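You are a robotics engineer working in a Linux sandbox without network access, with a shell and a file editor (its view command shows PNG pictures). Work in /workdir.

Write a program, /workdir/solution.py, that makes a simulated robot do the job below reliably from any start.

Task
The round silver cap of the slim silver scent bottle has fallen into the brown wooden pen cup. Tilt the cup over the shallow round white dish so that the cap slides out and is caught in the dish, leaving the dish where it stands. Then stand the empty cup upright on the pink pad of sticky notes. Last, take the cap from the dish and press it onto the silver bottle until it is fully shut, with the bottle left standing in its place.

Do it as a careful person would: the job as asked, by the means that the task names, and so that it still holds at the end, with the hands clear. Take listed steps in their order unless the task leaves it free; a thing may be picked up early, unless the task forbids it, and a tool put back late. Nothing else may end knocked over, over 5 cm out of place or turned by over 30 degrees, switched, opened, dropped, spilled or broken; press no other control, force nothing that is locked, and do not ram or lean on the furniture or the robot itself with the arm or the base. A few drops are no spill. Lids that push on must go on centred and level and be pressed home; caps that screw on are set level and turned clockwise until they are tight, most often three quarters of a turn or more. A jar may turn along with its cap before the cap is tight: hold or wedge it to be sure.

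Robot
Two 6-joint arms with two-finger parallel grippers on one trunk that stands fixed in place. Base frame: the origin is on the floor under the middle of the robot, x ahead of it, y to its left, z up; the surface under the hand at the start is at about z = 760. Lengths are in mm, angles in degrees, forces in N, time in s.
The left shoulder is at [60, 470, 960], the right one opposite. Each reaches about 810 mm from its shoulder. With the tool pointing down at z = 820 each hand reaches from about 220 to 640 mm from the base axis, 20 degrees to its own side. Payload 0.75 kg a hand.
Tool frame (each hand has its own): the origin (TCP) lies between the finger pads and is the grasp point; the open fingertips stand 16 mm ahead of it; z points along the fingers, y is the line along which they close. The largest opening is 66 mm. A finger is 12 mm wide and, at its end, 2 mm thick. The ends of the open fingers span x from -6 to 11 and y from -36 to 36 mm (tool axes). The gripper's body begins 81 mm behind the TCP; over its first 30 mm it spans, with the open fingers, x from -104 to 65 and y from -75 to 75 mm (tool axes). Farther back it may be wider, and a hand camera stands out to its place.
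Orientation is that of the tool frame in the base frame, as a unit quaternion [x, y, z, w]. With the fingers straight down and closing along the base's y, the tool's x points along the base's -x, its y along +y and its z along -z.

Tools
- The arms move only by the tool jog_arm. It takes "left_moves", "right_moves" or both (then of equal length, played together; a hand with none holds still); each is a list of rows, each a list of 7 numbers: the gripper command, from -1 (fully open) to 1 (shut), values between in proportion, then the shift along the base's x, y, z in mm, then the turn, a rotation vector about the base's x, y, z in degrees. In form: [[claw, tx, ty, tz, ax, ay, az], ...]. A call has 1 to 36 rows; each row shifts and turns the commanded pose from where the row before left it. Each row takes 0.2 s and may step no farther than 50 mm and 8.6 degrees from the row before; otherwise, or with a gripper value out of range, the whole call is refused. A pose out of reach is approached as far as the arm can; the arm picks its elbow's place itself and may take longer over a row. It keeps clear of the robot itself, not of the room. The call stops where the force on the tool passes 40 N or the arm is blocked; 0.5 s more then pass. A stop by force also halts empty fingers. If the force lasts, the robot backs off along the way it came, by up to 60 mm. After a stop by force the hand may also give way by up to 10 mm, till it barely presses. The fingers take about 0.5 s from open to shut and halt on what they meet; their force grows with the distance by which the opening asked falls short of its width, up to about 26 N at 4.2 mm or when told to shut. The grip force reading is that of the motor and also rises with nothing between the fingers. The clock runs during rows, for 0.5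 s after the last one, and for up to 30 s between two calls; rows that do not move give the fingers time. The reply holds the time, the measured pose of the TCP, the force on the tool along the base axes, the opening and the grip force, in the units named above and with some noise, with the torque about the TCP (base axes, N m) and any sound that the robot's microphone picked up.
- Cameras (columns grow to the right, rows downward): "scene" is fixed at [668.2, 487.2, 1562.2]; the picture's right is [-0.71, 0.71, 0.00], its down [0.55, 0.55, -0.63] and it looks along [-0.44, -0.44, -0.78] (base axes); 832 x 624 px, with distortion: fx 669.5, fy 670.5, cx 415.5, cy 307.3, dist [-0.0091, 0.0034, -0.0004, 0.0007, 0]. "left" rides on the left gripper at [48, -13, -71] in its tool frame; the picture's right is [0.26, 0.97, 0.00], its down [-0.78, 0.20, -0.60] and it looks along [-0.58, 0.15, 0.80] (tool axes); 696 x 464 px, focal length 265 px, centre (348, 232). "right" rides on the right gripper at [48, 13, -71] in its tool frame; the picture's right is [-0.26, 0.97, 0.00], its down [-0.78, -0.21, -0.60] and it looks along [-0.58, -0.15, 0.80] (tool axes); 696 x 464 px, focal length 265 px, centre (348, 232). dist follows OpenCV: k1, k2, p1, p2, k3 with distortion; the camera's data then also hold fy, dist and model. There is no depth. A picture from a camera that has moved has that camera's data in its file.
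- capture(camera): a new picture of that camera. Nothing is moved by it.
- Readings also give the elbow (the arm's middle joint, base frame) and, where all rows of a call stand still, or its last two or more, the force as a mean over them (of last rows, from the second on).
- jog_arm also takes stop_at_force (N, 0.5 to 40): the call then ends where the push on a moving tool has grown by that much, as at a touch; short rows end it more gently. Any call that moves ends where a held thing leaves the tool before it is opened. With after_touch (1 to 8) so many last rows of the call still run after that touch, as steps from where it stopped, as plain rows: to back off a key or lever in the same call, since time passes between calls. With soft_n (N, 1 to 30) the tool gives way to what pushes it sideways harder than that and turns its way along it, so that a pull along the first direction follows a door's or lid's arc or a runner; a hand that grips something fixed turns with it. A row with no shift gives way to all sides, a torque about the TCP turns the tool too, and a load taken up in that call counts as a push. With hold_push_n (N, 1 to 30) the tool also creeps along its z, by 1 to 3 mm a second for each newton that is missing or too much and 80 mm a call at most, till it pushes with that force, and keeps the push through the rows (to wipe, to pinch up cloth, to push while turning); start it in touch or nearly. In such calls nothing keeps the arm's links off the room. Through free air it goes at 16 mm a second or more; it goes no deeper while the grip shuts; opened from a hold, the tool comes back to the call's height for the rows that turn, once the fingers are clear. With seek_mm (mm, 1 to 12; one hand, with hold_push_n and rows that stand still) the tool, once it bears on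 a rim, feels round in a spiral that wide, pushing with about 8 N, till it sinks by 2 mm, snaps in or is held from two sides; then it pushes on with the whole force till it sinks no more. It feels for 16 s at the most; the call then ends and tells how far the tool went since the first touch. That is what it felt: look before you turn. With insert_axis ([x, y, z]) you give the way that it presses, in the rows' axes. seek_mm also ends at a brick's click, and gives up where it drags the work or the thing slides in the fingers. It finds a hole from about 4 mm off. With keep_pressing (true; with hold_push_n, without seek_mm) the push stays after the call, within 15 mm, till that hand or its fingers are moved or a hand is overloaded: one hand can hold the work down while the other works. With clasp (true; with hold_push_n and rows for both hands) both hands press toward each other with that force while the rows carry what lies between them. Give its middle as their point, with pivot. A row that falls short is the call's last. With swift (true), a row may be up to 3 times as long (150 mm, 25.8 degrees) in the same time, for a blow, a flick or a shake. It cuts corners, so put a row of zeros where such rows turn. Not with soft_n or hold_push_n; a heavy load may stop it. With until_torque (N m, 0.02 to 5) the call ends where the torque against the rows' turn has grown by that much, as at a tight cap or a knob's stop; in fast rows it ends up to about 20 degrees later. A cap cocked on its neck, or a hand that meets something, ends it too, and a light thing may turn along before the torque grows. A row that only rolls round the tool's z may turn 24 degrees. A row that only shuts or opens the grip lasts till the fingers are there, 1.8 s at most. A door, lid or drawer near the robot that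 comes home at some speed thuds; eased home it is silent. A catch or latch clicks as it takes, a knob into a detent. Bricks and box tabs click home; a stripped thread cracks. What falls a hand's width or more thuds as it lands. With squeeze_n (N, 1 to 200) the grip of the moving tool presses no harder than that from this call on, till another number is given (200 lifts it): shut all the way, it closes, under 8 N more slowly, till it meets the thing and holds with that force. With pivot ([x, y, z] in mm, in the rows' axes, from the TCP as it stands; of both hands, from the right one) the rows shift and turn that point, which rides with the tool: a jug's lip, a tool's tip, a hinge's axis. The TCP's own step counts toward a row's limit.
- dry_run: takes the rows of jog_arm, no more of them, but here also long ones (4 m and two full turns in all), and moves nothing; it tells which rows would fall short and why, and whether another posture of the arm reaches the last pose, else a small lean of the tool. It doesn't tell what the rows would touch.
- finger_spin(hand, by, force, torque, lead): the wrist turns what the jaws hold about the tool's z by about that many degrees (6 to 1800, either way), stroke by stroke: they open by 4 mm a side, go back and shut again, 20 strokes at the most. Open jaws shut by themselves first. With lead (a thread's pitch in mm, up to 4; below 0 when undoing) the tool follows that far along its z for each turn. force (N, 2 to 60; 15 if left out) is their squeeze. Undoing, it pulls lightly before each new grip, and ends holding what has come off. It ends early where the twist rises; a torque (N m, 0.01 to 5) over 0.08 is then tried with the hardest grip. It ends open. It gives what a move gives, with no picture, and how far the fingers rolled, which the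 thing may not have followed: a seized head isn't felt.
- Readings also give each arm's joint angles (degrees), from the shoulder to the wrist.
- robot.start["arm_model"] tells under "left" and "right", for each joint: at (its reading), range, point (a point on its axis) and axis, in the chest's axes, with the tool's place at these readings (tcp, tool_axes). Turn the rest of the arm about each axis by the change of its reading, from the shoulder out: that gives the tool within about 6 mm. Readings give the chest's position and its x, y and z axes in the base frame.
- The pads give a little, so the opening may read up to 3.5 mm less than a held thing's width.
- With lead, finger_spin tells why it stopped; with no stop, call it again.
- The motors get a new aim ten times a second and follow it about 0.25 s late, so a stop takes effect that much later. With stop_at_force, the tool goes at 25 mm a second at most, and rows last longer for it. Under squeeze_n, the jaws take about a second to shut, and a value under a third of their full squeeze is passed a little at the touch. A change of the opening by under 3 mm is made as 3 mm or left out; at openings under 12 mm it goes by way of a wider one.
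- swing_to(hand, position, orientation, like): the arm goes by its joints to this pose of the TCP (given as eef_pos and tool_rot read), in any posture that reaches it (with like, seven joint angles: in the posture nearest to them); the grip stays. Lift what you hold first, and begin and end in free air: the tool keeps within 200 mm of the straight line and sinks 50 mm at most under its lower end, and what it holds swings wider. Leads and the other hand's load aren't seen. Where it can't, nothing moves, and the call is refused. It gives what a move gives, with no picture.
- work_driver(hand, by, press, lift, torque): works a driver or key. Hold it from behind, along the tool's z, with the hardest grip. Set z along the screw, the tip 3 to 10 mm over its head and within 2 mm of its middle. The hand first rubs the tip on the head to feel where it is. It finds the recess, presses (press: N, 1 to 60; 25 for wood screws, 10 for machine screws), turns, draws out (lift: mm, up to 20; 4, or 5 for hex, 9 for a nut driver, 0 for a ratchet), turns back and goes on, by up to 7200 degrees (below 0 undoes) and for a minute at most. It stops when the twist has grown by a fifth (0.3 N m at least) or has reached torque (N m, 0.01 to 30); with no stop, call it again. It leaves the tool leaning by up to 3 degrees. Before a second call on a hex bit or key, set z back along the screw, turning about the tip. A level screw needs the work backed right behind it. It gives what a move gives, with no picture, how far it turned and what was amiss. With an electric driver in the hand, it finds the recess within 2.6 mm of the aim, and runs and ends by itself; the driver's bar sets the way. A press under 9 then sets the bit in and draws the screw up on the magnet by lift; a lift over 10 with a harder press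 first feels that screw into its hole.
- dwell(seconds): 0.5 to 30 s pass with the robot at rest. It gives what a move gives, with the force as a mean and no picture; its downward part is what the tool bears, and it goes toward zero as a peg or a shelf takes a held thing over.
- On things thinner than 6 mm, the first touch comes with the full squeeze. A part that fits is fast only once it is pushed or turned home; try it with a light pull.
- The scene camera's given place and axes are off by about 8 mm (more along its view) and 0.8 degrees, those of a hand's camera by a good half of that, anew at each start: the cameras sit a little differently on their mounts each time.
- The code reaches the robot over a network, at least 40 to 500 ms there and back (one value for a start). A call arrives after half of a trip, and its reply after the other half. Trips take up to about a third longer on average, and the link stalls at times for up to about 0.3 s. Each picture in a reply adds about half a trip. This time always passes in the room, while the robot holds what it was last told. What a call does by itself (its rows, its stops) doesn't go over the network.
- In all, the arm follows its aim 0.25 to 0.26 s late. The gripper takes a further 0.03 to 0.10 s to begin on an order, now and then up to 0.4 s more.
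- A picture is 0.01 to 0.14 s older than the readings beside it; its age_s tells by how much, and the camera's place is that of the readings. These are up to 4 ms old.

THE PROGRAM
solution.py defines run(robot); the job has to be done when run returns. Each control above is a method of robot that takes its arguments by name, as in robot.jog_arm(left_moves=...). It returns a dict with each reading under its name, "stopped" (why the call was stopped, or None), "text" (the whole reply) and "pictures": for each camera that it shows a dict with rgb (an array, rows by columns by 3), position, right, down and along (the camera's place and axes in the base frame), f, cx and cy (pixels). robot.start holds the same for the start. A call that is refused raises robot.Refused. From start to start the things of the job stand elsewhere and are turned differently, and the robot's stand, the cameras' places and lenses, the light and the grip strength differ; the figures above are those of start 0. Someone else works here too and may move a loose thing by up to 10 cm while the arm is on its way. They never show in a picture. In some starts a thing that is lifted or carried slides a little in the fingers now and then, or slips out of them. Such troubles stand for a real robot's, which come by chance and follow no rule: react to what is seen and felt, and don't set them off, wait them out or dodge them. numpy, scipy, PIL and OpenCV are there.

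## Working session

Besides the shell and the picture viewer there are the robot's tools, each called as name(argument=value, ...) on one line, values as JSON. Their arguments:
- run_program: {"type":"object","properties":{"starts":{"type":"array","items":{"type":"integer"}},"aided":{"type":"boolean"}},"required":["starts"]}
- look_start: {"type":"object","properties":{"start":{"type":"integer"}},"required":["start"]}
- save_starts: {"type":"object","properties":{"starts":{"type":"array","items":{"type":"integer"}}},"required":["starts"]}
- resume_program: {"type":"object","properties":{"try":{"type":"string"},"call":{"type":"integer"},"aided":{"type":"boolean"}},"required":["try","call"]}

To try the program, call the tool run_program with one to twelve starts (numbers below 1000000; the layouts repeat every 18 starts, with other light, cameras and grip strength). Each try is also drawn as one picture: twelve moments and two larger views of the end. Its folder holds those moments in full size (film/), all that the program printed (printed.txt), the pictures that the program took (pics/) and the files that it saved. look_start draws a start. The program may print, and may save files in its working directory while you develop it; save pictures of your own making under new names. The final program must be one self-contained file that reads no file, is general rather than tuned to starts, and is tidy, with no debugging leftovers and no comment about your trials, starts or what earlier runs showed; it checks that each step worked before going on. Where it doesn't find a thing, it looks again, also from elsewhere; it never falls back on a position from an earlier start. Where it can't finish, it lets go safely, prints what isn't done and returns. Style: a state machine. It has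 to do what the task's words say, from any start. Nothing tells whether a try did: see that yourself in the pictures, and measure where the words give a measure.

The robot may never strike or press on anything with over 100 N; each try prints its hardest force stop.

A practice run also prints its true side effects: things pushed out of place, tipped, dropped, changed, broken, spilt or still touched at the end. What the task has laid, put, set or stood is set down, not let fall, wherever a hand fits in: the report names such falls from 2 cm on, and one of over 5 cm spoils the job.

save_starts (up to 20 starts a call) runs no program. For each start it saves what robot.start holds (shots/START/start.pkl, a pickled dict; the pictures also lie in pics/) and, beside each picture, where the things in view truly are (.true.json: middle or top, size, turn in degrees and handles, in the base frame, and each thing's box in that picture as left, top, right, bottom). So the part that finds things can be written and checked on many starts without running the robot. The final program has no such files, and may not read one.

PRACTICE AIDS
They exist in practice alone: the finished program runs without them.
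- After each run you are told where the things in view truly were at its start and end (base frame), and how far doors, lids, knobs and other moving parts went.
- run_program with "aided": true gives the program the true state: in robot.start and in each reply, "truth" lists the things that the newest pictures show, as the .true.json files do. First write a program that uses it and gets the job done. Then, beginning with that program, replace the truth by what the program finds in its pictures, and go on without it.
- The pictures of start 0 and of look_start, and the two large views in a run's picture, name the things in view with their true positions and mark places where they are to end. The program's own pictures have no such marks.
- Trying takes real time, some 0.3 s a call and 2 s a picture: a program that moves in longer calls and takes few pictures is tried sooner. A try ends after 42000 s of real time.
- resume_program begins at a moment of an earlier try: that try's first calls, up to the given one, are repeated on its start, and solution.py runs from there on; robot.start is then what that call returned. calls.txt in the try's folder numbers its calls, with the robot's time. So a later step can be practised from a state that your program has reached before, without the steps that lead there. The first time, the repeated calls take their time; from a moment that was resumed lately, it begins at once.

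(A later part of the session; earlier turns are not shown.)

```bash
cd /workdir; cat src/d_arm.py src/e_room.py
```

```text
# ---------------------------------------------------------------- the arms

class Setback(Exception):
    """A step did not go as planned."""


def block(xs, ys, zs, spacing=20.0):
    lines = [np.linspace(a, b, 1 + math.ceil(abs(b - a) / spacing)) for a, b in (xs, ys, zs)]
    return np.array(list(itertools.product(*lines)))


def straight(start, end, pace=15.0):
    """Poses along a straight move, without the first; pace is the mm from one to the next."""
    shift, spin = difference(start, end)
    count = max(1, math.ceil(max(size(shift), 4 * size(spin)) / pace))
    return [pose(start[:3, 3] + shift * k / count, turn(spin * k / count) @ start[:3, :3])
            for k in range(1, count + 1)]


def blend(start, end, pace=2.5):
    """Postures along an even move of all joints, without the first."""
    count = max(1, math.ceil(np.abs((end - start) * [1, 1, 1, 0.4, 0.6, 0.4]).max() / pace))
    return [start + (end - start) * k / count for k in range(1, count + 1)]


class Chain:
    """An arm's geometry. A posture is: waist, shoulder, elbow, forearm roll, wrist, tool roll."""
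    UPPER, FOREARM, HAND, CROOK = 305.94, 300.0, 200.0, 11.31
    LOW = np.array([-170, -99, CROOK + 14, -168, -100, -168])
    HIGH = np.array([170, 65, 170, 168, 120, 168])

    def __init__(self, name):
        self.name, self.sign = name, -1 if name == "left" else 1
        self.shoulder = np.array([60.0, -470.0 * self.sign, 960.0])
        self.blocks = [block((-31, 31), (-68, 68), (-105, -72)), block((-104, -50), (-23, 23), (-125, -88), 12),
                       block((42, 65), (4 * self.sign, 26 * self.sign), (-90, -68)),
                       block((-25, 25), (-35, 35), (-225, -125), 25)]
        self.body = np.vstack(self.blocks)

    def links(self, posture):
        """The elbow, the wrist and the tool's pose."""
        waist = about_z(self.sign * posture[0])
        forearm = waist @ about_y(posture[1] + posture[2])
        elbow = self.shoulder + waist @ about_y(posture[1] + self.CROOK)[:, 2] * self.UPPER
        wrist = elbow + forearm[:, 2] * self.FOREARM
        axes = forearm @ about_z(self.sign * posture[3]) @ about_y(posture[4]) @ about_z(self.sign * posture[5])
        return elbow, wrist, pose(wrist + axes[:, 2] * self.HAND, axes)

    def forward(self, posture):
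        return self.links(posture)[2]

    def postures(self, frame, spare=0.0):
        """The postures that reach a pose with at least spare degrees left to every limit."""
        reach = frame[:3, 3] - frame[:3, 2] * self.HAND - self.shoulder
        cosine = (reach @ reach - self.UPPER ** 2 - self.FOREARM ** 2) / (2 * self.UPPER * self.FOREARM)
        if abs(cosine) > 1:
            return []
        bend = math.acos(cosine)
        upper = math.degrees(math.atan2(math.hypot(reach[0], reach[1]), reach[2])
                             - math.atan2(self.FOREARM * math.sin(bend), self.UPPER + self.FOREARM * cosine))
        waist, bend = heading_of(reach), math.degrees(bend)
        hand = (about_z(waist) @ about_y(upper + bend)).T @ frame[:3, :3]
        wrist = math.degrees(math.acos(min(1.0, max(-1.0, hand[2, 2]))))
        roll, spin = heading_of(hand[:, 2]), heading_of((-hand[2, 0], hand[2, 1]))
        found = [np.array([self.sign * waist, upper - self.CROOK, bend + self.CROOK, self.sign * wrap(roll + flip),
                           wrist * side, self.sign * wrap(spin + flip)]) for flip, side in ((0, 1), (180, -1))]
        return [posture for posture in found if self.leeway(posture) >= spare]

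    def leeway(self, posture):
        return min((posture - self.LOW).min(), (self.HIGH - posture).min())

    def posture(self, frame, near, spare=0.0):
        return min(self.postures(frame, spare), key=lambda found: np.abs(found - near).sum(), default=None)

    def trace(self, frames, start, spare=0.0):
        """The postures along a run of poses, or None where the arm cannot follow it smoothly."""
        path = [start]
        for frame in frames:
            posture = self.posture(frame, path[-1], spare)
            if posture is None or np.abs(posture - path[-1]).max() > 50:
                return None
            path.append(posture)
        return path[1:]

    def balls(self, posture):
        """Balls that cover the forearm and the hand, with some room to spare."""
        elbow, wrist, tool = self.links(posture)
        hand = [((0, 0, -10), 50), ((0, 40, -80), 70), ((0, -40, -80), 70), ((-70, 0, -105), 60),
                ((50, 13 * self.sign, -80), 50), ((0, 0, -150), 70)]
        return [(carry(tool, place), radius) for place, radius in hand] + [(p, 70) for p in np.linspace(wrist, elbow, 5)]

    def radial(self, point):
        return heading_of(point - self.shoulder)


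class Arm(Chain):
    """Moves an arm. Friction leaves each joint a dead band, so the commands lead the motion."""
    DEAD_BAND = np.array([0.2, 2.2, 0.6, 0.2, 0.4, 0.2])
    STRAIGHT_WRIST = 8.0

    def __init__(self, rig, name):
        super().__init__(name)
        self.rig, self.claw, self.lead = rig, -1.0, np.zeros(6)
        self.mount, self.load = np.eye(4), None

    def reading(self, name):
        return self.rig.readings[f"{self.name}_{name}"]

    @property
    def tool(self):
        return pose(self.reading("eef_pos"), Rotation.from_quat(self.reading("tool_rot")).as_matrix())

    @property
    def held(self):
        return self.tool @ self.load.frame

    @property
    def opening(self):
        return self.reading("gripper_width")

    @property
    def joints(self):
        coarse = np.delete(np.array(self.reading("joint angles"), float), 2)
        fine = self.posture(self.tool, coarse, -30)
        return coarse if fine is None or np.abs(fine - coarse).max() > 4 else fine

    def parts(self):
        """Sets of points whose hulls cover the arm and what it holds."""
        elbow, wrist, tool = self.links(self.joints)
        cube = block(*[(-40, 40)] * 3, 80)
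        limbs = [np.vstack([cube + a, cube + b]) for a, b in ((self.shoulder, elbow), (elbow, wrist))]
        hand = [*self.blocks, *Fingers(self.opening).wedges, *([self.load.points] if self.load else [])]
        return limbs + [carry(tool, points) for points in hand]

    def send(self, rows, **options):
        rows = [[float(value) for value in (self.claw, *row)] for row in rows]
        return self.rig.call("jog_arm", **{self.name + "_moves": rows}, **options)

    def drive(self, path, **options):
        """Runs through postures that lie close together. Gives the reason if it was stopped."""
        here = self.joints
        frames = [self.forward(here + self.lead)]
        for before, after in zip([here, *path], path):
            self.lead = np.clip(self.lead + 8 * (after - before), -self.DEAD_BAND / 2, self.DEAD_BAND / 2)
            frames += straight(frames[-1], self.forward(after + self.lead), 30)
        rows = [np.concatenate(difference(a, b)) for a, b in zip(frames, frames[1:])]
        for first in range(0, len(rows), 36):
            stopped = self.send(rows[first:first + 36], **options)
            if stopped:
                return stopped
        return None

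    def swing(self, posture):
        frame, lead = self.forward(posture), np.sign(posture - self.joints) * self.DEAD_BAND / 2
        stopped = self.rig.call("swing_to", hand=self.name, position=frame[:3, 3].tolist(),
                                orientation=Rotation.from_matrix(frame[:3, :3]).as_quat().tolist(),
                                like=np.insert(posture, 2, 0).tolist())
        self.lead = lead
        return stopped

    def run(self, path):
        """Follows a path of postures, and swings by the joints where the wrist is nearly straight."""
        bent = [self.is_bent(before, after) for before, after in zip([self.joints, *path], path)]
        first = 0
        while first < len(path):
            end = next((k for k in range(first, len(path)) if bent[k] != bent[first]), len(path))
            if bent[first]:
                stopped = self.drive(path[first:end])
            else:
                end, stopped = self.swing_along(path, first, min(end, first + 10))
            if stopped:
                raise Setback(f"the {self.name} arm was stopped ({stopped})")
            if size(self.tool[:3, 3] - self.forward(path[end - 1])[:3, 3]) > 45:
                raise Setback(f"the {self.name} arm fell short of its aim")
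            first = end

    def swing_along(self, path, first, end):
        """Swings to the posture before end, or to one near it if that is refused."""
        for other in (end, end + 2, end + 4, end - 2, end + 7):
            if first < other <= len(path):
                with contextlib.suppress(Setback):
                    return other, self.swing(path[other - 1])
        return end, self.drive(path[first:end])

    def is_bent(self, before, after):
        return before[4] * after[4] > 0 and min(abs(before[4]), abs(after[4])) > self.STRAIGHT_WRIST

    def line(self, frame, pace=15.0):
        path = self.trace(straight(self.tool, frame, pace), self.joints, -4)
        if path is None:
            raise Setback(f"the {self.name} arm cannot make a straight move")
        return path

    def move(self, frame, pace=15.0, within=None):
        """Goes straight to a pose; with within, it then corrects until it is that near."""
        stopped = self.drive(self.line(frame, pace))
        if stopped:
            raise Setback(f"the {self.name} arm was stopped ({stopped})")
        if within:
            self.settle(frame, within)

    def settle(self, frame, within):
        for _ in range(8):
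            shift, spin = difference(self.tool, frame)
            if size(shift) < within and size(spin) < 1.2 + within / 2:
                return
            self.nudge(0.85 * shift, 0.85 * spin)

    def nudge(self, shift, spin, reluctance=None, **options):
        """A small step that puts place before turn, and spares the sticky shoulder if it can."""
        here, lead = self.joints, self.lead
        start, weights = self.forward(here), np.array([1, 1, 1, 0.7, 0.7, 0.7])
        slopes = np.array([np.concatenate(difference(start, self.forward(here + step))) * 100 * weights
                           for step in np.eye(6) / 100]).T
        for damping in (reluctance or 0.05, 1e4):
            step = np.linalg.solve(slopes.T @ slopes + np.diag([0.05, damping, 0.05, 0.05, 0.05, 0.05]),
                                   slopes.T @ (np.r_[shift, spin] * weights))
            if abs(step[1]) > 0.3:
                break
        if self.drive([here + step], **options):
            raise Setback(f"the {self.name} arm was stopped in a small step")
        lost = step + self.lead - lead - (self.joints - here)
        self.lead = np.clip(lead + lost, -self.DEAD_BAND / 2, self.DEAD_BAND / 2)

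    def creep(self, shift):
        """A small shift of the command as it stands, with no lead."""
        if self.send([np.r_[shift, 0, 0, 0]]):
            raise Setback(f"the {self.name} arm was stopped in a small step")

    def grip(self, opening, **options):
        self.claw = 1 - opening / 33
        self.send([np.zeros(6)] * 3, **options)

    def look(self):
        view = View(self.rig.picture(self.name))
        tool = self.tool
        view.camera = tool @ self.mount @ inverse(tool) @ view.camera
        for wedge in Fingers(self.opening).wedges:
            view.hide(carry(tool, wedge))
        return view

    def calibrate(self):
        """Finds how the camera sits on its mount from where it shows the fingers."""
        view, tool, fingers = View(self.rig.picture(self.name)), self.tool, Fingers(self.opening)
        seeds = [shifted(tool, depth * unit(tool[:3, 3] - view.eye)) for depth in range(-9, 10, 3)]
        fits = [refine([view], fingers, seed, Prior(tool, 5, 0.5)) for seed in sweep(view, fingers, seeds, 35, 3)]
        best = max(fits, key=lambda fit: view.agreement(fingers, fit)[0])
        self.mount = inverse(best) @ tool
        note("mount", view.agreement(fingers, best)[0], self.mount[:3, 3])


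class Rig:
    """The robot and its latest readings."""

    def __init__(self, robot):
        self.robot, self.readings, self.sounds = robot, robot.start, []
        self.arms = [Arm(self, "left"), Arm(self, "right")]

    def other(self, arm):
        return self.arms[arm is self.arms[0]]

    def ask(self, control, **arguments):
        try:
            reply = getattr(self.robot, control)(**arguments)
        except self.robot.Refused as refusal:
            raise Setback(f"{control} was refused ({refusal})") from refusal
        self.sounds += re.findall(r"heard: *(.*)", reply["text"])
        return reply

    def call(self, control, **arguments):
        """Moves the robot. Gives the reason if it was stopped."""
        self.readings = self.ask(control, **arguments)
        return self.readings["stopped"]

    def heard(self, sound):
        return any(sound in each for each in self.sounds)

    def picture(self, camera):
        return self.ask("capture", camera=camera)["pictures"][camera]


# ---------------------------------------------------------------- keeping clear

def finger_corners(opening):
    """Sets of points on both fingers in the tool's frame, each with the room that it needs."""
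    depths = np.array([16, 8, 0, -8, -16, -27, -38, -50, -70])
    sides = np.interp(depths, [-70, -25, 16], [-28, -17, -3]), np.interp(depths, [-70, -15, 16], [28, 14.5, 8.5])
    faces = np.interp(depths, [-70, -25, -10], [6, 4, 0]), np.interp(depths, [-50, -15, 16], [30, 15.5, 2.5])
    points = np.vstack([np.c_[x, sign * (opening / 2 + y), depths] for x in sides for y in faces for sign in (1, -1)])
    needs = np.interp(points[:, 2], [-50, -15, 16], [8, 4, 1])
    return [(points[needs == need], need) for need in np.unique(needs)]


class Load:
    """A held thing, its pose in the tool's frame, and how well that fitted the last picture."""

    def __init__(self, shape, frame, fit=math.inf):
        self.shape, self.frame, self.fit = shape, frame, fit
        rings = np.linspace(0, shape.height, 2 + int(shape.height / 20))
        radii = np.interp(rings, shape.profile[:, 1], shape.profile[:, 0])
        self.points = carry(frame, np.vstack([shape.hull] + [ring_points(r, z, 12)[0] for r, z in zip(radii, rings)]))


class Room:
    """What a hand has to keep clear of: the table, the robot's own deck, the things of the job,
    the unknown clutter that may stand farther off than back, and balls that cover the other arm."""
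    DECK_EDGE, DECK_TOP = 195.0, 835.0
    LOW_CLUTTER, TALL_CLUTTER = 12.0, 130.0

    def __init__(self, things, back, balls=()):
        self.things = {shape: inverse(frame) for shape, frame in things.items()}
        self.back, self.balls = back, balls

    def gaps(self, points, skip=()):
        """How near the points come to each obstacle."""
        x, z = points[..., 0], points[..., 2]
        found = {"table": z - TABLE, "deck": np.maximum(x - self.DECK_EDGE, z - self.DECK_TOP),
                 "clutter": np.maximum(self.back - x, z - TABLE - self.TALL_CLUTTER)}
        found |= {shape: shape.distance(carry(into, points)) for shape, into in self.things.items() if shape not in skip}
        if self.balls:
            found["arm"] = np.array([np.linalg.norm(points - middle, axis=-1) - radius for middle, radius in self.balls])
        return {obstacle: float(gaps.min()) for obstacle, gaps in found.items()}

    def margins(self, arm, path, opening=66.0, load=None, touching=()):
        """The room to spare from each obstacle along a path; fingers and load may meet the things in touching."""
        links = [arm.links(posture) for posture in path]
        tools = np.array([tool for _, _, tool in links])

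        def placed(points):
            return points @ tools[:, :3, :3].transpose(0, 2, 1) + tools[:, None, :3, 3]

        parts = [(np.array([np.linspace(wrist, elbow, 8) for elbow, wrist, _ in links]), 45, ())]
        parts += [(placed(points), need, touching) for points, need in finger_corners(opening)]
        parts += [(placed(load.points), 0, touching)] if load else []
        spare = {obstacle: gap - (self.LOW_CLUTTER if obstacle == "table" else 8)
                 for obstacle, gap in self.gaps(placed(arm.body)).items()}
        for points, need, skip in parts:
            for obstacle, gap in self.gaps(points, skip).items():
                spare[obstacle] = min(spare[obstacle], gap - need)
        return spare

    def clearance(self, *arguments, **options):
        return min(self.margins(*arguments, **options).values())


def raised(arm, posture, lift):
    """A posture with the tool higher up, drawn in towards the shoulder as far as need be."""
    frame = arm.forward(posture)
    inward = unit((arm.shoulder - arm.links(posture)[1]) * [1, 1, 0])
    for draw in (0, 20, 50):
        found = arm.posture(shifted(frame, UP * lift + inward * draw), posture)
        if found is not None:
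            return found
    return posture - [0, lift / 8, 0, 0, 0, 0]


def route(arm, room, start, goal, opening=66.0, load=None, steepest=180.0):
    """A path through free air, over whatever is in the way, or None. It comes
    close to an obstacle only if its ends do, and leans the load by steepest at most."""
    ends = room.margins(arm, [start, goal], opening, load)
    best, best_merit = None, -math.inf
    for first, last in ((0, 0), (40, 0), (0, 40), (40, 40), (100, 0), (0, 100), (100, 40), (40, 100), (100, 100),
                        (170, 100), (100, 170), (170, 170)):
        corners = [start, *[raised(arm, p, lift) for p, lift in ((start, first), (goal, last)) if lift], goal]
        path = [posture for a, b in zip(corners, corners[1:]) for posture in blend(a, b)]
        leans = [angle_between((arm.forward(p) @ load.frame)[:3, 2], UP) for p in path] if load else [0]
        spare = room.margins(arm, path, opening, load)
        if max(leans) > max(steepest, leans[0] + 3) or any(spare[each] < min(ends[each] - 2, 6) for each in ends):
            continue
        midway = room.margins(arm, path[3:-3], opening, load) if len(path) > 6 else ends
        lack = (sum(max(0.0, min(ends[each] - 2, 35) - spare[each]) for each in ends)
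                + sum(max(0.0, 35 - gap) for gap in midway.values()) * (len(path) > 6))
        if -lack - 0.15 * len(path) > best_merit:
            best, best_merit = path, -lack - 0.15 * len(path)
            if lack < 1:
                break
    return best
```

```bash
cd /workdir; cat src/f_plans.py
```

```text
# ---------------------------------------------------------------- plans

POURING_TILTS = (50, 70, 90, 100, 110, 120, 130, 138, 146, 153)
CAP_HOLDS = {0: 4, 12: 1, 25: 0, 40: 1, 55: 5}
HOOKING_LEAN, SLANT = 17.0, 0.4


class Move:
    """A straight approach that an arm can make: its first posture, its poses and its merit."""

    def __init__(self, arm, path, margins):
        self.arm, self.path, self.spare = arm, path, min(margins.values())
        self.start, self.end = arm.forward(path[0]), arm.forward(path[-1])
        leeway = min(arm.leeway(posture) for posture in path)
        wrist = min(abs(posture[4]) for posture in path)
        twist = abs(path[-1][3]) + abs(path[-1][5])
        self.merit = (min(self.spare, 8) + 0.6 * min(margins.get(BOTTLE, 30), 30) - 18
                      + 0.3 * min(leeway, 30) + 0.5 * min(wrist, 25) - 0.01 * twist)


def feasible(arm, room, frames, opening, load=None, touching=(), least=0.0):
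    """The better way for an arm to run through the poses with room to spare, or None."""
    if not arm.postures(frames[-1], 8):
        return None
    moves, margins = [], None
    for start in arm.postures(frames[0], 6):
        path = arm.trace(frames[1:], start, 6)
        if path is not None and min(abs(posture[4]) for posture in [start, *path]) > arm.STRAIGHT_WRIST + 2:
            margins = margins or room.margins(arm, [start, *path], opening, load, touching)
            if min(margins.values()) < least or margins.get(BOTTLE, 0) < 0:
                return None
            moves.append(Move(arm, [start, *path], margins))
    return best_of(moves)


def best_of(plans):
    return max((plan for plan in plans if plan), key=lambda plan: plan.merit, default=None)


def cup_approach(grasp, axis=UP):
    inward = unit(grasp[:3, 2] - axis * (grasp[:3, 2] @ axis))
    return [shifted(grasp, axis * rise - inward * back) for back, rise in ((75, 14), (50, 6), (25, 2), (0, 0))]


def cup_grasps(arm, room, cup):
    """Grasps from the side, low down where the cup is slim, with the fingers on two of its corners."""
    for side, skew, (pitch, height) in itertools.product(range(6), (0, -5, 5), ((36, 30), (33, 34), (40, 32))):
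        axes = aim(60 * side + skew, pitch)
        grasp = cup @ pose(UP * height - axes @ [3, 0, 4], axes)
        if grasp[2, 2] > -0.5:
            continue
        move = feasible(arm, room, cup_approach(grasp, cup[:3, 2]), 66, touching=[CUP])
        if move and arm.trace([shifted(grasp, UP * 20)], move.path[-1], 6):
            move.merit -= 0.5 * abs(skew) + 0.2 * abs(pitch - 35)
            yield move


def stood(load, foot, heading, lean):
    """The tool's pose, of the given heading, at which the held cup stands on a foot, leaning away from the hand."""
    axes = align(load.frame[:3, 2], foot[:3, 2])
    axes = turn(foot[:3, 2] * wrap(heading - heading_of(axes[:, 2]))) @ axes
    axes = turn(about_z(heading)[:, 1] * lean) @ axes
    return pose(foot[:3, 3] + UP * 0.3 * abs(lean) - axes @ load.frame[:3, 3], axes)


def pad_top(pad):
    return shifted(pad, pad[:3, 2] * PAD.height)


def cup_stand(arm, room, load, foot):
    """How to set the held cup down and draw the hand away. If it has turned in the fingers so far
    that the hand would meet the table, it is set down with a small lean, from which it rights itself."""
    for lean in (0, 5, 10, 15):
        moves = []
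        for heading in arm.radial(foot[:3, 3]) + np.arange(-75, 76, 15):
            down = stood(load, foot, heading, lean)
            frames = [shifted(down, UP * rise) for rise in (30, 15, 1)]
            move = feasible(arm, room, frames, 54, load, touching=[PAD], least=-1.0)
            away = move and arm.trace(cup_approach(down)[::-1], move.path[-1], 6)
            if away and room.clearance(arm, away) > -2 and min(abs(step[4]) for step in away) > arm.STRAIGHT_WRIST:
                move.heading, move.lean = heading, lean
                moves.append(move)
        if moves:
            return best_of(moves)
    return None


def tipped(load, heading, pitch, side, tilt):
    """The tool's axes at which the held cup leans by tilt, rolled over to the given side."""
    axis = load.frame[:3, 2]
    lowest = min(pitch, 178 - tilt - math.degrees(math.asin(-axis[2])))
    down = math.radians(lowest)
    cosine = (math.cos(math.radians(tilt)) + axis[2] * math.sin(down)) / (math.hypot(*axis[:2]) * math.cos(down))
    return aim(heading, lowest, side * math.degrees(math.acos(np.clip(cosine, -1, 1))) - heading_of(-axis))


def cup_pour(arm, room, load, dish):
    """A roll of the cup through POURING_TILTS, with its lip low over the dish and aimed at its middle."""
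    mouth = carry(load.frame, UP * CUP.height)
    moves = []
    radial = arm.radial(dish[:3, 3])
    for heading, pitch, side in itertools.product(radial + np.arange(-60, 61, 15), (0, 11, 22), (1, -1)):
        frames, heights = [], []
        for tilt in POURING_TILTS:
            axes = tipped(load, heading, pitch, side, tilt)
            axis = axes @ load.frame[:3, 2]
            lip = axes @ mouth + unit(axis * axis[2] - UP) * 25
            height = np.interp(tilt, [50, 90, 110], [150, 65, 42])
            frame = pose(dish[:3, 3] - unit(axis * [1, 1, 0]) * 28 + UP * height - lip, axes)
            points = carry(frame, np.vstack([arm.body, load.points]))
            for _ in range(3):
                rise = max(0.0, 12 - min(room.gaps(points, [BOTTLE]).values()))
                frame, points, height = shifted(frame, UP * rise), points + UP * rise, height + rise
            frames.append(frame)
            heights.append(height)
        move = feasible(arm, room, frames, 54, load, least=-1.0)
        if move:
            move.merit -= 0.3 * heights[-5] + heights[-2]
            moves.append(move)
    return best_of(moves)


def overlook(arm, room, place):
    """A pose from which the hand's camera looks down on a place, past the fingers."""
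    moves = []
    for swing, pitch in itertools.product((0, -25, 25), (85, 72, 58, 45)):
        axes = aim(arm.radial(place) + swing, pitch)
        move = feasible(arm, room, [pose(place + UP * 20 - axes @ [-32, 0, 70], axes)], 66, least=5)
        if move:
            move.merit += 0.15 * pitch
            moves.append(move)
    return best_of(moves)


def lookout(arm, room, place):
    """A pose, higher than any of the things, from which the hand's camera sees the table round a place."""
    radial = arm.radial(place)
    frames = (pose(place + about_z(radial) @ [-back, 0, 200], aim(radial, 80)) for back in (170, 220, 270))
    return next(filter(None, (feasible(arm, room, [frame], 66, least=5) for frame in frames)), None)


def cap_hold(heading, pitch, roll, depth=8.0):
    """The tool's pose in the frame of the cap that it holds."""
    axes = aim(heading, pitch, roll)
    return pose(UP * 24 - axes @ [3, 0, depth], axes)


def cap_approach(grasp):
    return [shifted(grasp, -grasp[:3, 2] * back) for back in (60, 35, 18, 8, 0)]


def cap_grasps(arm, room, cap, pitch, roll, least=-0.5):
    """Grasps from which the upright cap would be held at this pitch and roll of the tool."""
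    for heading in range(0, 360, 10):
        if (cap @ cap_hold(heading, pitch, roll))[2, 2] > -0.55:
            continue
        for opening, depth, cost in ((42, 8, 0), (35, 8, 2), (35, 11, 5)):
            grasp = cap @ cap_hold(heading, pitch, roll, depth)
            move = feasible(arm, room, cap_approach(grasp), opening, least=least)
            if move:
                move.opening = opening
                move.merit -= cost + 12 * abs(grasp[2, 1])
                yield move
                break


def on_bottle(load, bottle, heading, height, lean=0.0):
    """The tool's pose, of the given heading, at which the held cap's foot is at a height over the bottle's neck
    and the cap leans away from the hand. A leaning cap comes down aslant, so that its rim hooks over the neck."""
    axes = align(load.frame[:3, 2], bottle[:3, 2])
    axes = turn(bottle[:3, 2] * wrap(heading - heading_of(axes[:, 1]) + 90)) @ axes
    ahead, left, _ = about_z(heading).T
    axes = turn(left * lean) @ axes
    foot = carry(bottle, UP * (NECK + height)) + (ahead + 0.25 * left) * SLANT * height * lean / HOOKING_LEAN
    return pose(foot - axes @ load.frame[:3, 3], axes)


def cap_descent(arm, load, bottle, heading):
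    """Poses from beside the bottle, where the camera sees it past the cap, to over its nozzle."""
    over = on_bottle(load, bottle, heading, 24, HOOKING_LEAN)
    beside = pose(carry(bottle, UP * 95) - over[:3, :3] @ [15, 30 * arm.sign, 85], over[:3, :3])
    nearer = shifted(over, (beside - over)[:3, 3] * [0.45, 0.45, 0])
    return [beside, nearer, over]


def cap_fitting(arm, room, load, bottle):
    """How to hook the held cap over the bottle's neck, level it and draw the hand away."""
    if load.frame[0, 2] > -0.35 or load.frame[2, 2] > 0.25:
        return None
    moves = []
    for heading in arm.radial(bottle[:3, 3]) + np.arange(0, 360, 12):
        frames = cap_descent(arm, load, bottle, heading)
        frames += [on_bottle(load, bottle, heading, -8, lean) for lean in (HOOKING_LEAN, 8, 0)]
        move = feasible(arm, room, frames, 40, touching=[BOTTLE], least=3)
        away = move and arm.trace(cap_approach(move.end)[::-1], move.path[-1], 4)
        if away and room.clearance(arm, away, touching=[BOTTLE]) > 0:
            move.heading = heading
            moves.append(move)
    return best_of(moves)


def cap_plan(arm, room, cap, bottle):
    """The best grasp of the cap from which it can be put on the bottle."""
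    plans = []
    for pitch, cost in CAP_HOLDS.items():
        grasp = best_of(cap_grasps(arm, room, cap, pitch, 0))
        fitting = grasp and cap_fitting(arm, room, Load(CAP, inverse(grasp.end) @ cap), bottle)
        if fitting:
            grasp.merit += fitting.merit - cost
            plans.append(grasp)
    return best_of(plans)


def laid(load, dish, heading, dip):
    """The steepest pose of the tool at which the held cap lies in the middle of the dish, along a heading."""
    axis = aim(heading, dip)[:, 2]
    axes = align(load.frame[:3, 2], axis)
    axes = align(np.cross(axis, axes[:, 2]), np.cross(axis, -UP)) @ axes @ load.frame[:3, :3]
    return resting(pose(dish[:3, 3] - axes @ CAP.middle, axes), dish) @ inverse(load.frame)


def handiness(arms, room, dish):
    """How well a cap that lies in the middle of the dish can be taken for the bottle, by its heading."""
    headings, merits = range(0, 360, 20), []
    for heading in headings:
        axes = aim(heading, 0)
        cap = resting(pose(dish[:3, 3] - axes @ CAP.middle, axes), dish)
        merits.append(max((grasp.merit - cost for arm in arms for pitch, cost in CAP_HOLDS.items()
                           for grasp in cap_grasps(arm, room, cap, pitch, 0)), default=-60))
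    smooth = (np.roll(merits, 1) + merits + np.roll(merits, -1)) / 3
    return {heading: merit for heading, merit, own in zip(headings, smooth, merits) if own > -60}


def cap_laying(arm, room, load, dish, handy):
    """How to lay the held cap down in the dish along one of the handy headings."""
    moves = []
    for heading, dip in itertools.product(handy, (0, 15, 30, -15, -30)):
        down = laid(load, dish, heading, dip)
        move = feasible(arm, room, [shifted(down, UP * rise) for rise in (45, 20, 1)], 36, least=-0.5)
        if move and arm.trace(cap_approach(down)[::-1], move.path[-1], 4):
            move.heading, move.dip = heading, dip
            move.merit += handy[heading] - 0.3 * abs(dip)
            moves.append(move)
    return best_of(moves)


def cap_turning(arm, room, cap, dish, handy, least):
    """The best grasp of a cap that lies awkwardly, from which it can be laid down better."""
    plans = []
    for pitch, roll in itertools.product((0, 25, -25, 50, -45, -60), (0, 180)):
        grasp = best_of(cap_grasps(arm, room, cap, pitch, roll, least))
        laying = grasp and cap_laying(arm, room, Load(CAP, inverse(grasp.end) @ cap), dish, handy)
        if laying:
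            grasp.merit += laying.merit
            plans.append(grasp)
    return best_of(plans)


def watch_post(arm, room, bottle, across):
    """A pose from which the free hand's camera sees the bottle, looking across the given heading."""
    moves = []
    for swing, pitch, distance in itertools.product(range(-45, 46, 15), (40, 48, 56), (165, 195, 235)):
        axes = aim(arm.radial(bottle[:3, 3]) + swing, pitch)
        sight = axes @ unit(np.array([-0.5, -0.15 * arm.sign, 0.85]))
        frame = pose(carry(bottle, UP * NECK) - sight * distance - axes @ [48, 13 * arm.sign, -71], axes)
        apart = abs(wrap(heading_of(sight) - across))
        move = 50 < apart < 135 and feasible(arm, room, [frame], 66, least=5)
        if move:
            move.merit -= 0.2 * distance + 0.2 * abs(apart - 95) + 0.5 * pitch
            moves.append(move)
    return best_of(moves)


def over_cap(bottle, axes, height):
    """The tool's pose at which the shut fingertips are at a height over the middle of the cap on the bottle."""
    return pose(carry(bottle, UP * (CAPPED.height + height)) - axes @ [4.5, 0, 16], axes)


def cap_press(arm, room, bottle):
    """How to come down on the cap with the shut fingertips, as steeply as the arm can."""
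    moves = []
    for pitch in (86, 78, 70, 62, 54):
        axes = aim(arm.radial(bottle[:3, 3]), pitch)
        frames = [over_cap(bottle, axes, height) for height in (40, 20, 0, -30)]
        move = feasible(arm, room, frames, 0, touching=[CAPPED], least=3)
        if move:
            move.merit += 0.3 * pitch
            moves.append(move)
    return best_of(moves)
```

```bash
cd /workdir; cat src/g_find.py src/h_table.py src/i_gauge.py
```

```text
# ---------------------------------------------------------------- finding things

GOOD_FIT = {CUP: 0.6, DISH: 0.62, PAD: 0.5, BOTTLE: 0.5, CAP: 0.5, CAPPED: 0.42}
NAMES = {CUP: "cup", DISH: "dish", PAD: "pad", BOTTLE: "bottle", CAP: "cap", CAPPED: "bottle"}
CAP_GLITTER = 0.66


class Sighting:
    """A pose fitted to a picture, how well it fits, and how much of the outline was in sight."""

    def __init__(self, view, shape, frame):
        self.frame = frame
        self.fit, self.share = view.agreement(shape, frame)
        self.merit = self.fit * math.sqrt(self.share)


def standing(frame):
    """The same place and turn, upright on the table."""
    axes = align(frame[:3, 2], UP) @ frame[:3, :3]
    return pose((*frame[:2, 3], TABLE), axes)


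def colour_fits(view, shape, frame):
    """Whether the thing has its own colour, judged against the table round about."""
    inner = view.region(carry(frame, shape.middle + (shape.hull - shape.middle) * 0.75)) * view.free
    if not inner.any():
        return False
    red, green, blue = (np.median(view.image[inner > 0], 0) + 2) / view.white
    if shape is CUP:
        return red > 1.3 * green and green < 0.55
    if shape is PAD:
        return red > 1.14 * green and blue > 1.05 * green and green > 0.2
    return 0.88 < red / green < 1.2 and 0.88 < blue / green < 1.05 and green > (0.55 if shape is DISH else 0.3)


def turns_of(shape, step=15):
    return [about_z(angle) for angle in range(0, 360 // shape.sides, step)] if isinstance(shape, Prism) else [np.eye(3)]


def search(view, shape, near=None, middle_height=None, turns=None):
    """Sightings of a thing anywhere on the near part of the table, or round a place; best first."""
    level = TABLE + (middle_height or shape.middle[2])
    spacing = 56 if view.fixed else 36
    rows, columns = view.free.shape
    seeds = []
    for pixel in itertools.product(range(spacing // 2, columns, spacing), range(spacing // 2, rows, spacing)):
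        place = view.at_height(np.array(pixel), level)
        margin = spacing * min(size(place - view.eye), 1200 if view.fixed else 400) / view.focal[0]
        if on_work_area(place, margin) and (near is None or size(place[:2] - near[:2]) < 140 + margin):
            seeds += [pose(place - axes @ shape.middle, axes) for axes in turns or turns_of(shape)]
    found = []
    for seed in sweep(view, shape, seeds, spacing // 2 + 3, 200, 1.0):
        middle = carry(seed, shape.middle)
        seed = shifted(seed, view.at_height(view.pixels(middle), level) - middle)
        known = any(size(seed[:2, 3] - sighting.frame[:2, 3]) < 12 for sighting in found)
        if not known and on_work_area(seed[:3, 3]) and colour_fits(view, shape, seed):
            prior = Prior(seed, [12, 12, 3], 0.7) if view.fixed and not turns else Prior(seed, [15, 15, 8], 2.5)
            found.append(Sighting(view, shape, refine([view], shape, seed, prior, (4, 3, 2, 1.5))))
            if len(found) == 12:
                break
    return sorted(found, key=lambda sighting: -sighting.merit)


def on_work_area(place, margin=0.0):
    return 215 - margin < place[0] < 740 + margin and -400 - margin < place[1] < 700 + margin


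def track(view, shape, guess, place, tilt, keep=4, pivot=None):
    """The best sighting near a guess that may be off by about place mm and tilt degrees."""
    prior = Prior(guess, place, tilt, pivot)
    middle = prior.centre(shape, guess)
    distance = size(middle - view.eye)
    reach = int(np.clip(2 * place * view.focal[0] / distance, 6, 90))
    depths = np.linspace(-1.5 * place, 1.5 * place, 1 + 2 * int(1.5 * place / (0.03 * distance) + 0.5))
    seeds = [shifted(guess, unit(middle - view.eye) * (depth - depths.mean())) for depth in depths]
    if tilt > 4:
        leans = [view.camera[:3, :3] @ lean for lean in 1.2 * tilt * np.vstack([np.eye(3), -np.eye(3)])]
        seeds += [turned(seed, turn(lean), middle) for seed in seeds for lean in leans]
    sightings = [Sighting(view, shape, refine([view], shape, seed, prior))
                 for seed in [guess, *sweep(view, shape, seeds, reach, keep)]]
    return max(sightings, key=lambda sighting: sighting.merit - 0.01 * size(prior.misfit(shape, sighting.frame)) ** 2)


def could_be_held(shape, frame):
    """Whether a pose in the tool's frame lies between the fingertips, and clear of the palm and the camera."""
    pinch, palm, camera = shape.distance(carry(inverse(frame), [(3, 0, 8), (0, 0, -72), (48, 0, -71)]))
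    return pinch < 4 and min(palm, camera) > 0 and abs(carry(frame, UP * 25)[1]) < 7


def follow_load(arm, view):
    """Measures anew how the held thing sits in the fingers, between which it may have slid and turned."""
    shape, tool, guess = arm.load.shape, arm.tool, arm.held
    if arm.opening < shape.radius:
        raise Setback(f"the {NAMES[shape]} has slipped out of the fingers")

    def fitted(seeds):
        found = [Sighting(view, shape, refine([view], shape, seed, Prior(seed, 4, 4))) for seed in seeds]
        return sorted((each for each in found if could_be_held(shape, inverse(tool) @ each.frame)),
                      key=lambda each: 0.02 * abs(carry(inverse(tool) @ each.frame, UP * 25)[1]) - each.merit)

    seen = track(view, shape, guess, 2, 3)
    if seen.fit < arm.load.fit - 0.06:
        pinch = carry(tool, [3, 0, 6])
        seeds = [shifted(turned(guess, turn(tool[:3, 1] * angle), pinch), unit(pinch - view.eye) * depth)
                 for angle in range(-42, 43, 7) for depth in range(-12, 13, 4)]
        seeds = [seed for seed in sweep(view, shape, seeds, 55, 200) if could_be_held(shape, inverse(tool) @ seed)]
        others = fitted(each.frame for each in fitted(seeds[:30])[:4])
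        if others and others[0].merit > seen.merit + 0.03:
            seen = others[0]
    note("load", seen, difference(arm.load.frame, inverse(tool) @ seen.frame), arm.opening)
    if seen.fit > GOOD_FIT[shape] - 0.1 and could_be_held(shape, inverse(tool) @ seen.frame):
        arm.load = Load(shape, inverse(tool) @ seen.frame, seen.fit)


def resting(frame, dish):
    """The cap raised or lowered until it touches the dish, or the table that the dish stands on."""
    points = carry(inverse(dish) @ frame, CAP.hull)
    radii = np.hypot(points[:, 0], points[:, 1])
    return shifted(frame, UP * (np.where(radii < DISH.radius, DISH.surface(radii), 0) - points[:, 2]).max())


def reversed_cap(frame):
    return turned(frame, turn(frame[:3, 0] * 180), carry(frame, CAP.middle))


def glitter_spot(view, dish, near, within):
    """The place round near where most of a cap-sized patch glitters, and that share of the patch."""
    level = dish[2, 3] + 21
    steps = np.arange(-within, within + 1, 2.0)
    places = np.array([(near[0] + x, near[1] + y, level) for x in steps for y in steps if math.hypot(x, y) <= within])
    places = places[view.depths(places) > 40]
    places = places[view.shows(view.pixels(places))]
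    if not len(places):
        return near, 0.0
    scale = view.focal[0] / view.depths(places).mean()
    columns, rows = view.pixels(places).round().astype(int).T
    core, wide = (cv2.GaussianBlur(view.glitter * view.free, (0, 0), width * scale)[rows, columns] for width in (5, 10))
    best = np.argmax(core + wide)
    return places[best], float(core[best])


def cap_cover(view, frame):
    """The glitter that the cap's silhouette takes in, less the smooth ground; near 1 at best."""
    rings = carry(frame, CAP.hull).reshape(len(CAP.profile), -1, 3)
    inside = np.max([view.region(np.vstack(pair)) for pair in zip(rings, rings[1:])], 0) * view.free > 0
    return float((2 * view.glitter[inside] - 1).sum() * (view.depths(rings[3]).mean() / view.focal[0]) ** 2 / 760)


def search_cap(view, dish, spot):
    """Sightings of the cap at a spot, however it lies; best first."""
    lies = [aim(0, -90), aim(0, 90)] + [aim(heading, pitch) for pitch in (0, 25, -25) for heading in range(0, 360, 15)]
    reach = int(9 * view.focal[0] / view.depths(spot))

    def lowered(frame):
        middle = carry(frame, CAP.middle)
        return shifted(frame, view.at_height(view.pixels(middle), carry(resting(frame, dish), CAP.middle)[2]) - middle)

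    seeds = sweep(view, CAP, [lowered(pose(spot - axes @ CAP.middle, axes)) for axes in lies], reach, 150, 1.2)
    seeds = sorted(seeds, key=lambda seed: -view.agreement(CAP, seed)[0] - cap_cover(view, seed))[:12]
    found = []
    for seed in [*seeds, *map(reversed_cap, seeds[:6])]:
        seed = lowered(seed)
        sighting = Sighting(view, CAP, refine([view], CAP, seed, Prior(seed, [6, 6, 3], 12)))
        sighting.merit += cap_cover(view, sighting.frame)
        found.append(sighting)
    return sorted(found, key=lambda sighting: -sighting.merit)


# ---------------------------------------------------------------- what stands where

class Layout:
    """The places of the things that are not in a hand. The scene camera sees them all with much
    the same error, which is learnt whenever a hand camera measures one of them from close by."""
    CUP_LYING = [aim(heading, -5.7) for heading in range(0, 360, 15)]

    def __init__(self, rig):
        self.rig = rig
        self.places = {}
        self.error, self.farthest = np.zeros(3), 400.0

    def __getitem__(self, shape):
        if shape not in self.places:
            raise Setback(f"the {NAMES[shape]} has not been found")
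        return self.places[shape]

    def room(self, balls=(), without=None):
        self.farthest = max([self.farthest, *(frame[0, 3] for frame in self.places.values())])
        return Room({shape: frame for shape, frame in self.places.items() if shape is not without},
                    self.farthest + 90, balls)

    def room_for(self, arm):
        other = self.rig.other(arm)
        return self.room(other.balls(other.joints))

    def measured(self, shape, frame):
        """Takes in a close measurement of a thing that has not moved."""
        shift = (frame[:3, 3] - self.places[shape][:3, 3]) * [1, 1, 0]
        self.error += shift
        self.places = {each: shifted(place, shift) for each, place in self.places.items()}

    def scene(self):
        """A picture of the scene camera with the arms, and what they hold, masked out."""
        view = View(self.rig.picture("scene"))
        view.camera = shifted(view.camera, self.error)
        for arm in self.rig.arms:
            for part in arm.parts():
                view.hide(part, 8)
        return view

    def find(self, view, shape, near=None):
        """Looks for a thing and notes its place. Gives whether it was found beyond doubt."""
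        sightings = search(view, shape, near)
        note("find", NAMES[shape], *sightings[:2])
        if sightings and sightings[0].merit > GOOD_FIT[shape]:
            self.places[shape] = standing(sightings[0].frame)
            return True
        if shape is CUP:
            sightings = search(view, CUP, near, 29.0, self.CUP_LYING)
            if sightings and sightings[0].merit > GOOD_FIT[CUP] - 0.1:
                self.places[CUP] = sightings[0].frame
                return True
        return False

    def recheck(self, view):
        """Follows things that were moved, and gives them."""
        moved = []
        for shape, before in list(self.places.items()):
            if view.agreement(shape, before)[1] < 0.5:
                continue
            seen = track(view, shape, before, 5, 0.7, keep=2)
            if seen.fit > GOOD_FIT[shape] - 0.1 and size(seen.frame[:2, 3] - before[:2, 3]) < 14:
                continue
            if self.find(view, shape, before[:3, 3]) and size(self.places[shape][:2, 3] - before[:2, 3]) > 10:
                moved.append(shape)
        note("moved", [NAMES[shape] for shape in moved])
        return moved

    def strays(self, view, before):
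        """Places that glitter now and did not before, away from the known things; likeliest first."""
        for shape, frame in self.places.items():
            view.hide(carry(frame, shape.hull), 3)
        gain = cv2.GaussianBlur((view.glitter - before.glitter) * view.free * before.free, (0, 0), 5)
        places = []
        while len(places) < 3:
            _, height, _, spot = cv2.minMaxLoc(gain)
            if height < 0.35:
                break
            cv2.circle(gain, spot, 30, 0.0, -1)
            place = view.at_height(np.array(spot), TABLE + 13)
            if on_work_area(place):
                places.append(place)
                note("stray", place, height)
        return places


# ---------------------------------------------------------------- the cap over the bottle

class Gauge:
    """Keeps track of the bottle as the hand that holds the cap has to aim at it. That hand's camera
    measures well across its line of sight; the other hand's camera, once posted, supplies the depth."""

    def __init__(self, holder, bottle, heading):
        self.holder, self.bottle, self.heading = holder, bottle, heading
        self.watcher = self.watched = None

    @property
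    def foot(self):
        """Where the cap's foot is from the top of the bottle's neck."""
        return self.holder.held[:3, 3] - carry(self.bottle, UP * NECK)

    def target(self, height, lean=HOOKING_LEAN):
        return on_bottle(self.holder.load, self.bottle, self.heading, height, lean)

    def post(self, watcher):
        seen = track(watcher.look(), BOTTLE, self.bottle, 16, 2.5, keep=8)
        note("post", seen)
        if seen.fit > GOOD_FIT[BOTTLE]:
            self.watcher, self.watched = watcher, seen.frame

    def measure(self, doubt):
        """Measures the cap and the bottle in one picture, so that the camera's error drops out.
        Gives whether the bottle was seen."""
        view = self.holder.look()
        follow_load(self.holder, view)
        view.hide(carry(self.holder.held, CAP.hull), 2)
        seen = track(view, BOTTLE, self.bottle, doubt, 1 + doubt / 10, keep=8, pivot=UP * NECK)
        if seen.fit < GOOD_FIT[BOTTLE] - 0.05 or seen.share < 0.15:
            note("bottle", seen)
            return False
        self.bottle = seen.frame
        note("bottle", seen, self.foot)
        if self.watcher:
            self.cross_check(unit((self.bottle[:3, 3] - view.eye) * [1, 1, 0]))
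        return True

    def across(self):
        """The motion that takes what the holder sees to what the watcher sees."""
        rotation = align(self.bottle[:3, 2], self.watched[:3, 2])
        return pose(carry(self.watched, UP * NECK), rotation) @ pose(-carry(self.bottle, UP * NECK))

    def cross_check(self, depth):
        view = self.watcher.look()
        fingers = [carry(self.across() @ self.holder.tool, wedge) for wedge in Fingers(self.holder.opening).wedges]
        view.hide(min(fingers, key=lambda wedge: view.depths(wedge[0])), 2)
        cap = track(view, CAP, self.across() @ self.holder.held, 2.5, 2, pivot=np.zeros(3))
        view.hide(carry(cap.frame, CAP.hull), 2)
        bottle = track(view, BOTTLE, self.watched, 2, 1, pivot=UP * NECK)
        if cap.fit > 0.3 and bottle.fit > GOOD_FIT[BOTTLE]:
            self.watched = bottle.frame
            sideways = unit(np.cross(bottle.frame[:3, 3] - view.eye, UP))
            error = ((self.across() @ self.holder.held) - cap.frame)[:3, 3] @ sideways / (depth @ sideways)
            self.bottle = shifted(self.bottle, depth * np.clip(error, -4, 4))
            note("cross", cap, bottle, error, self.foot)
```

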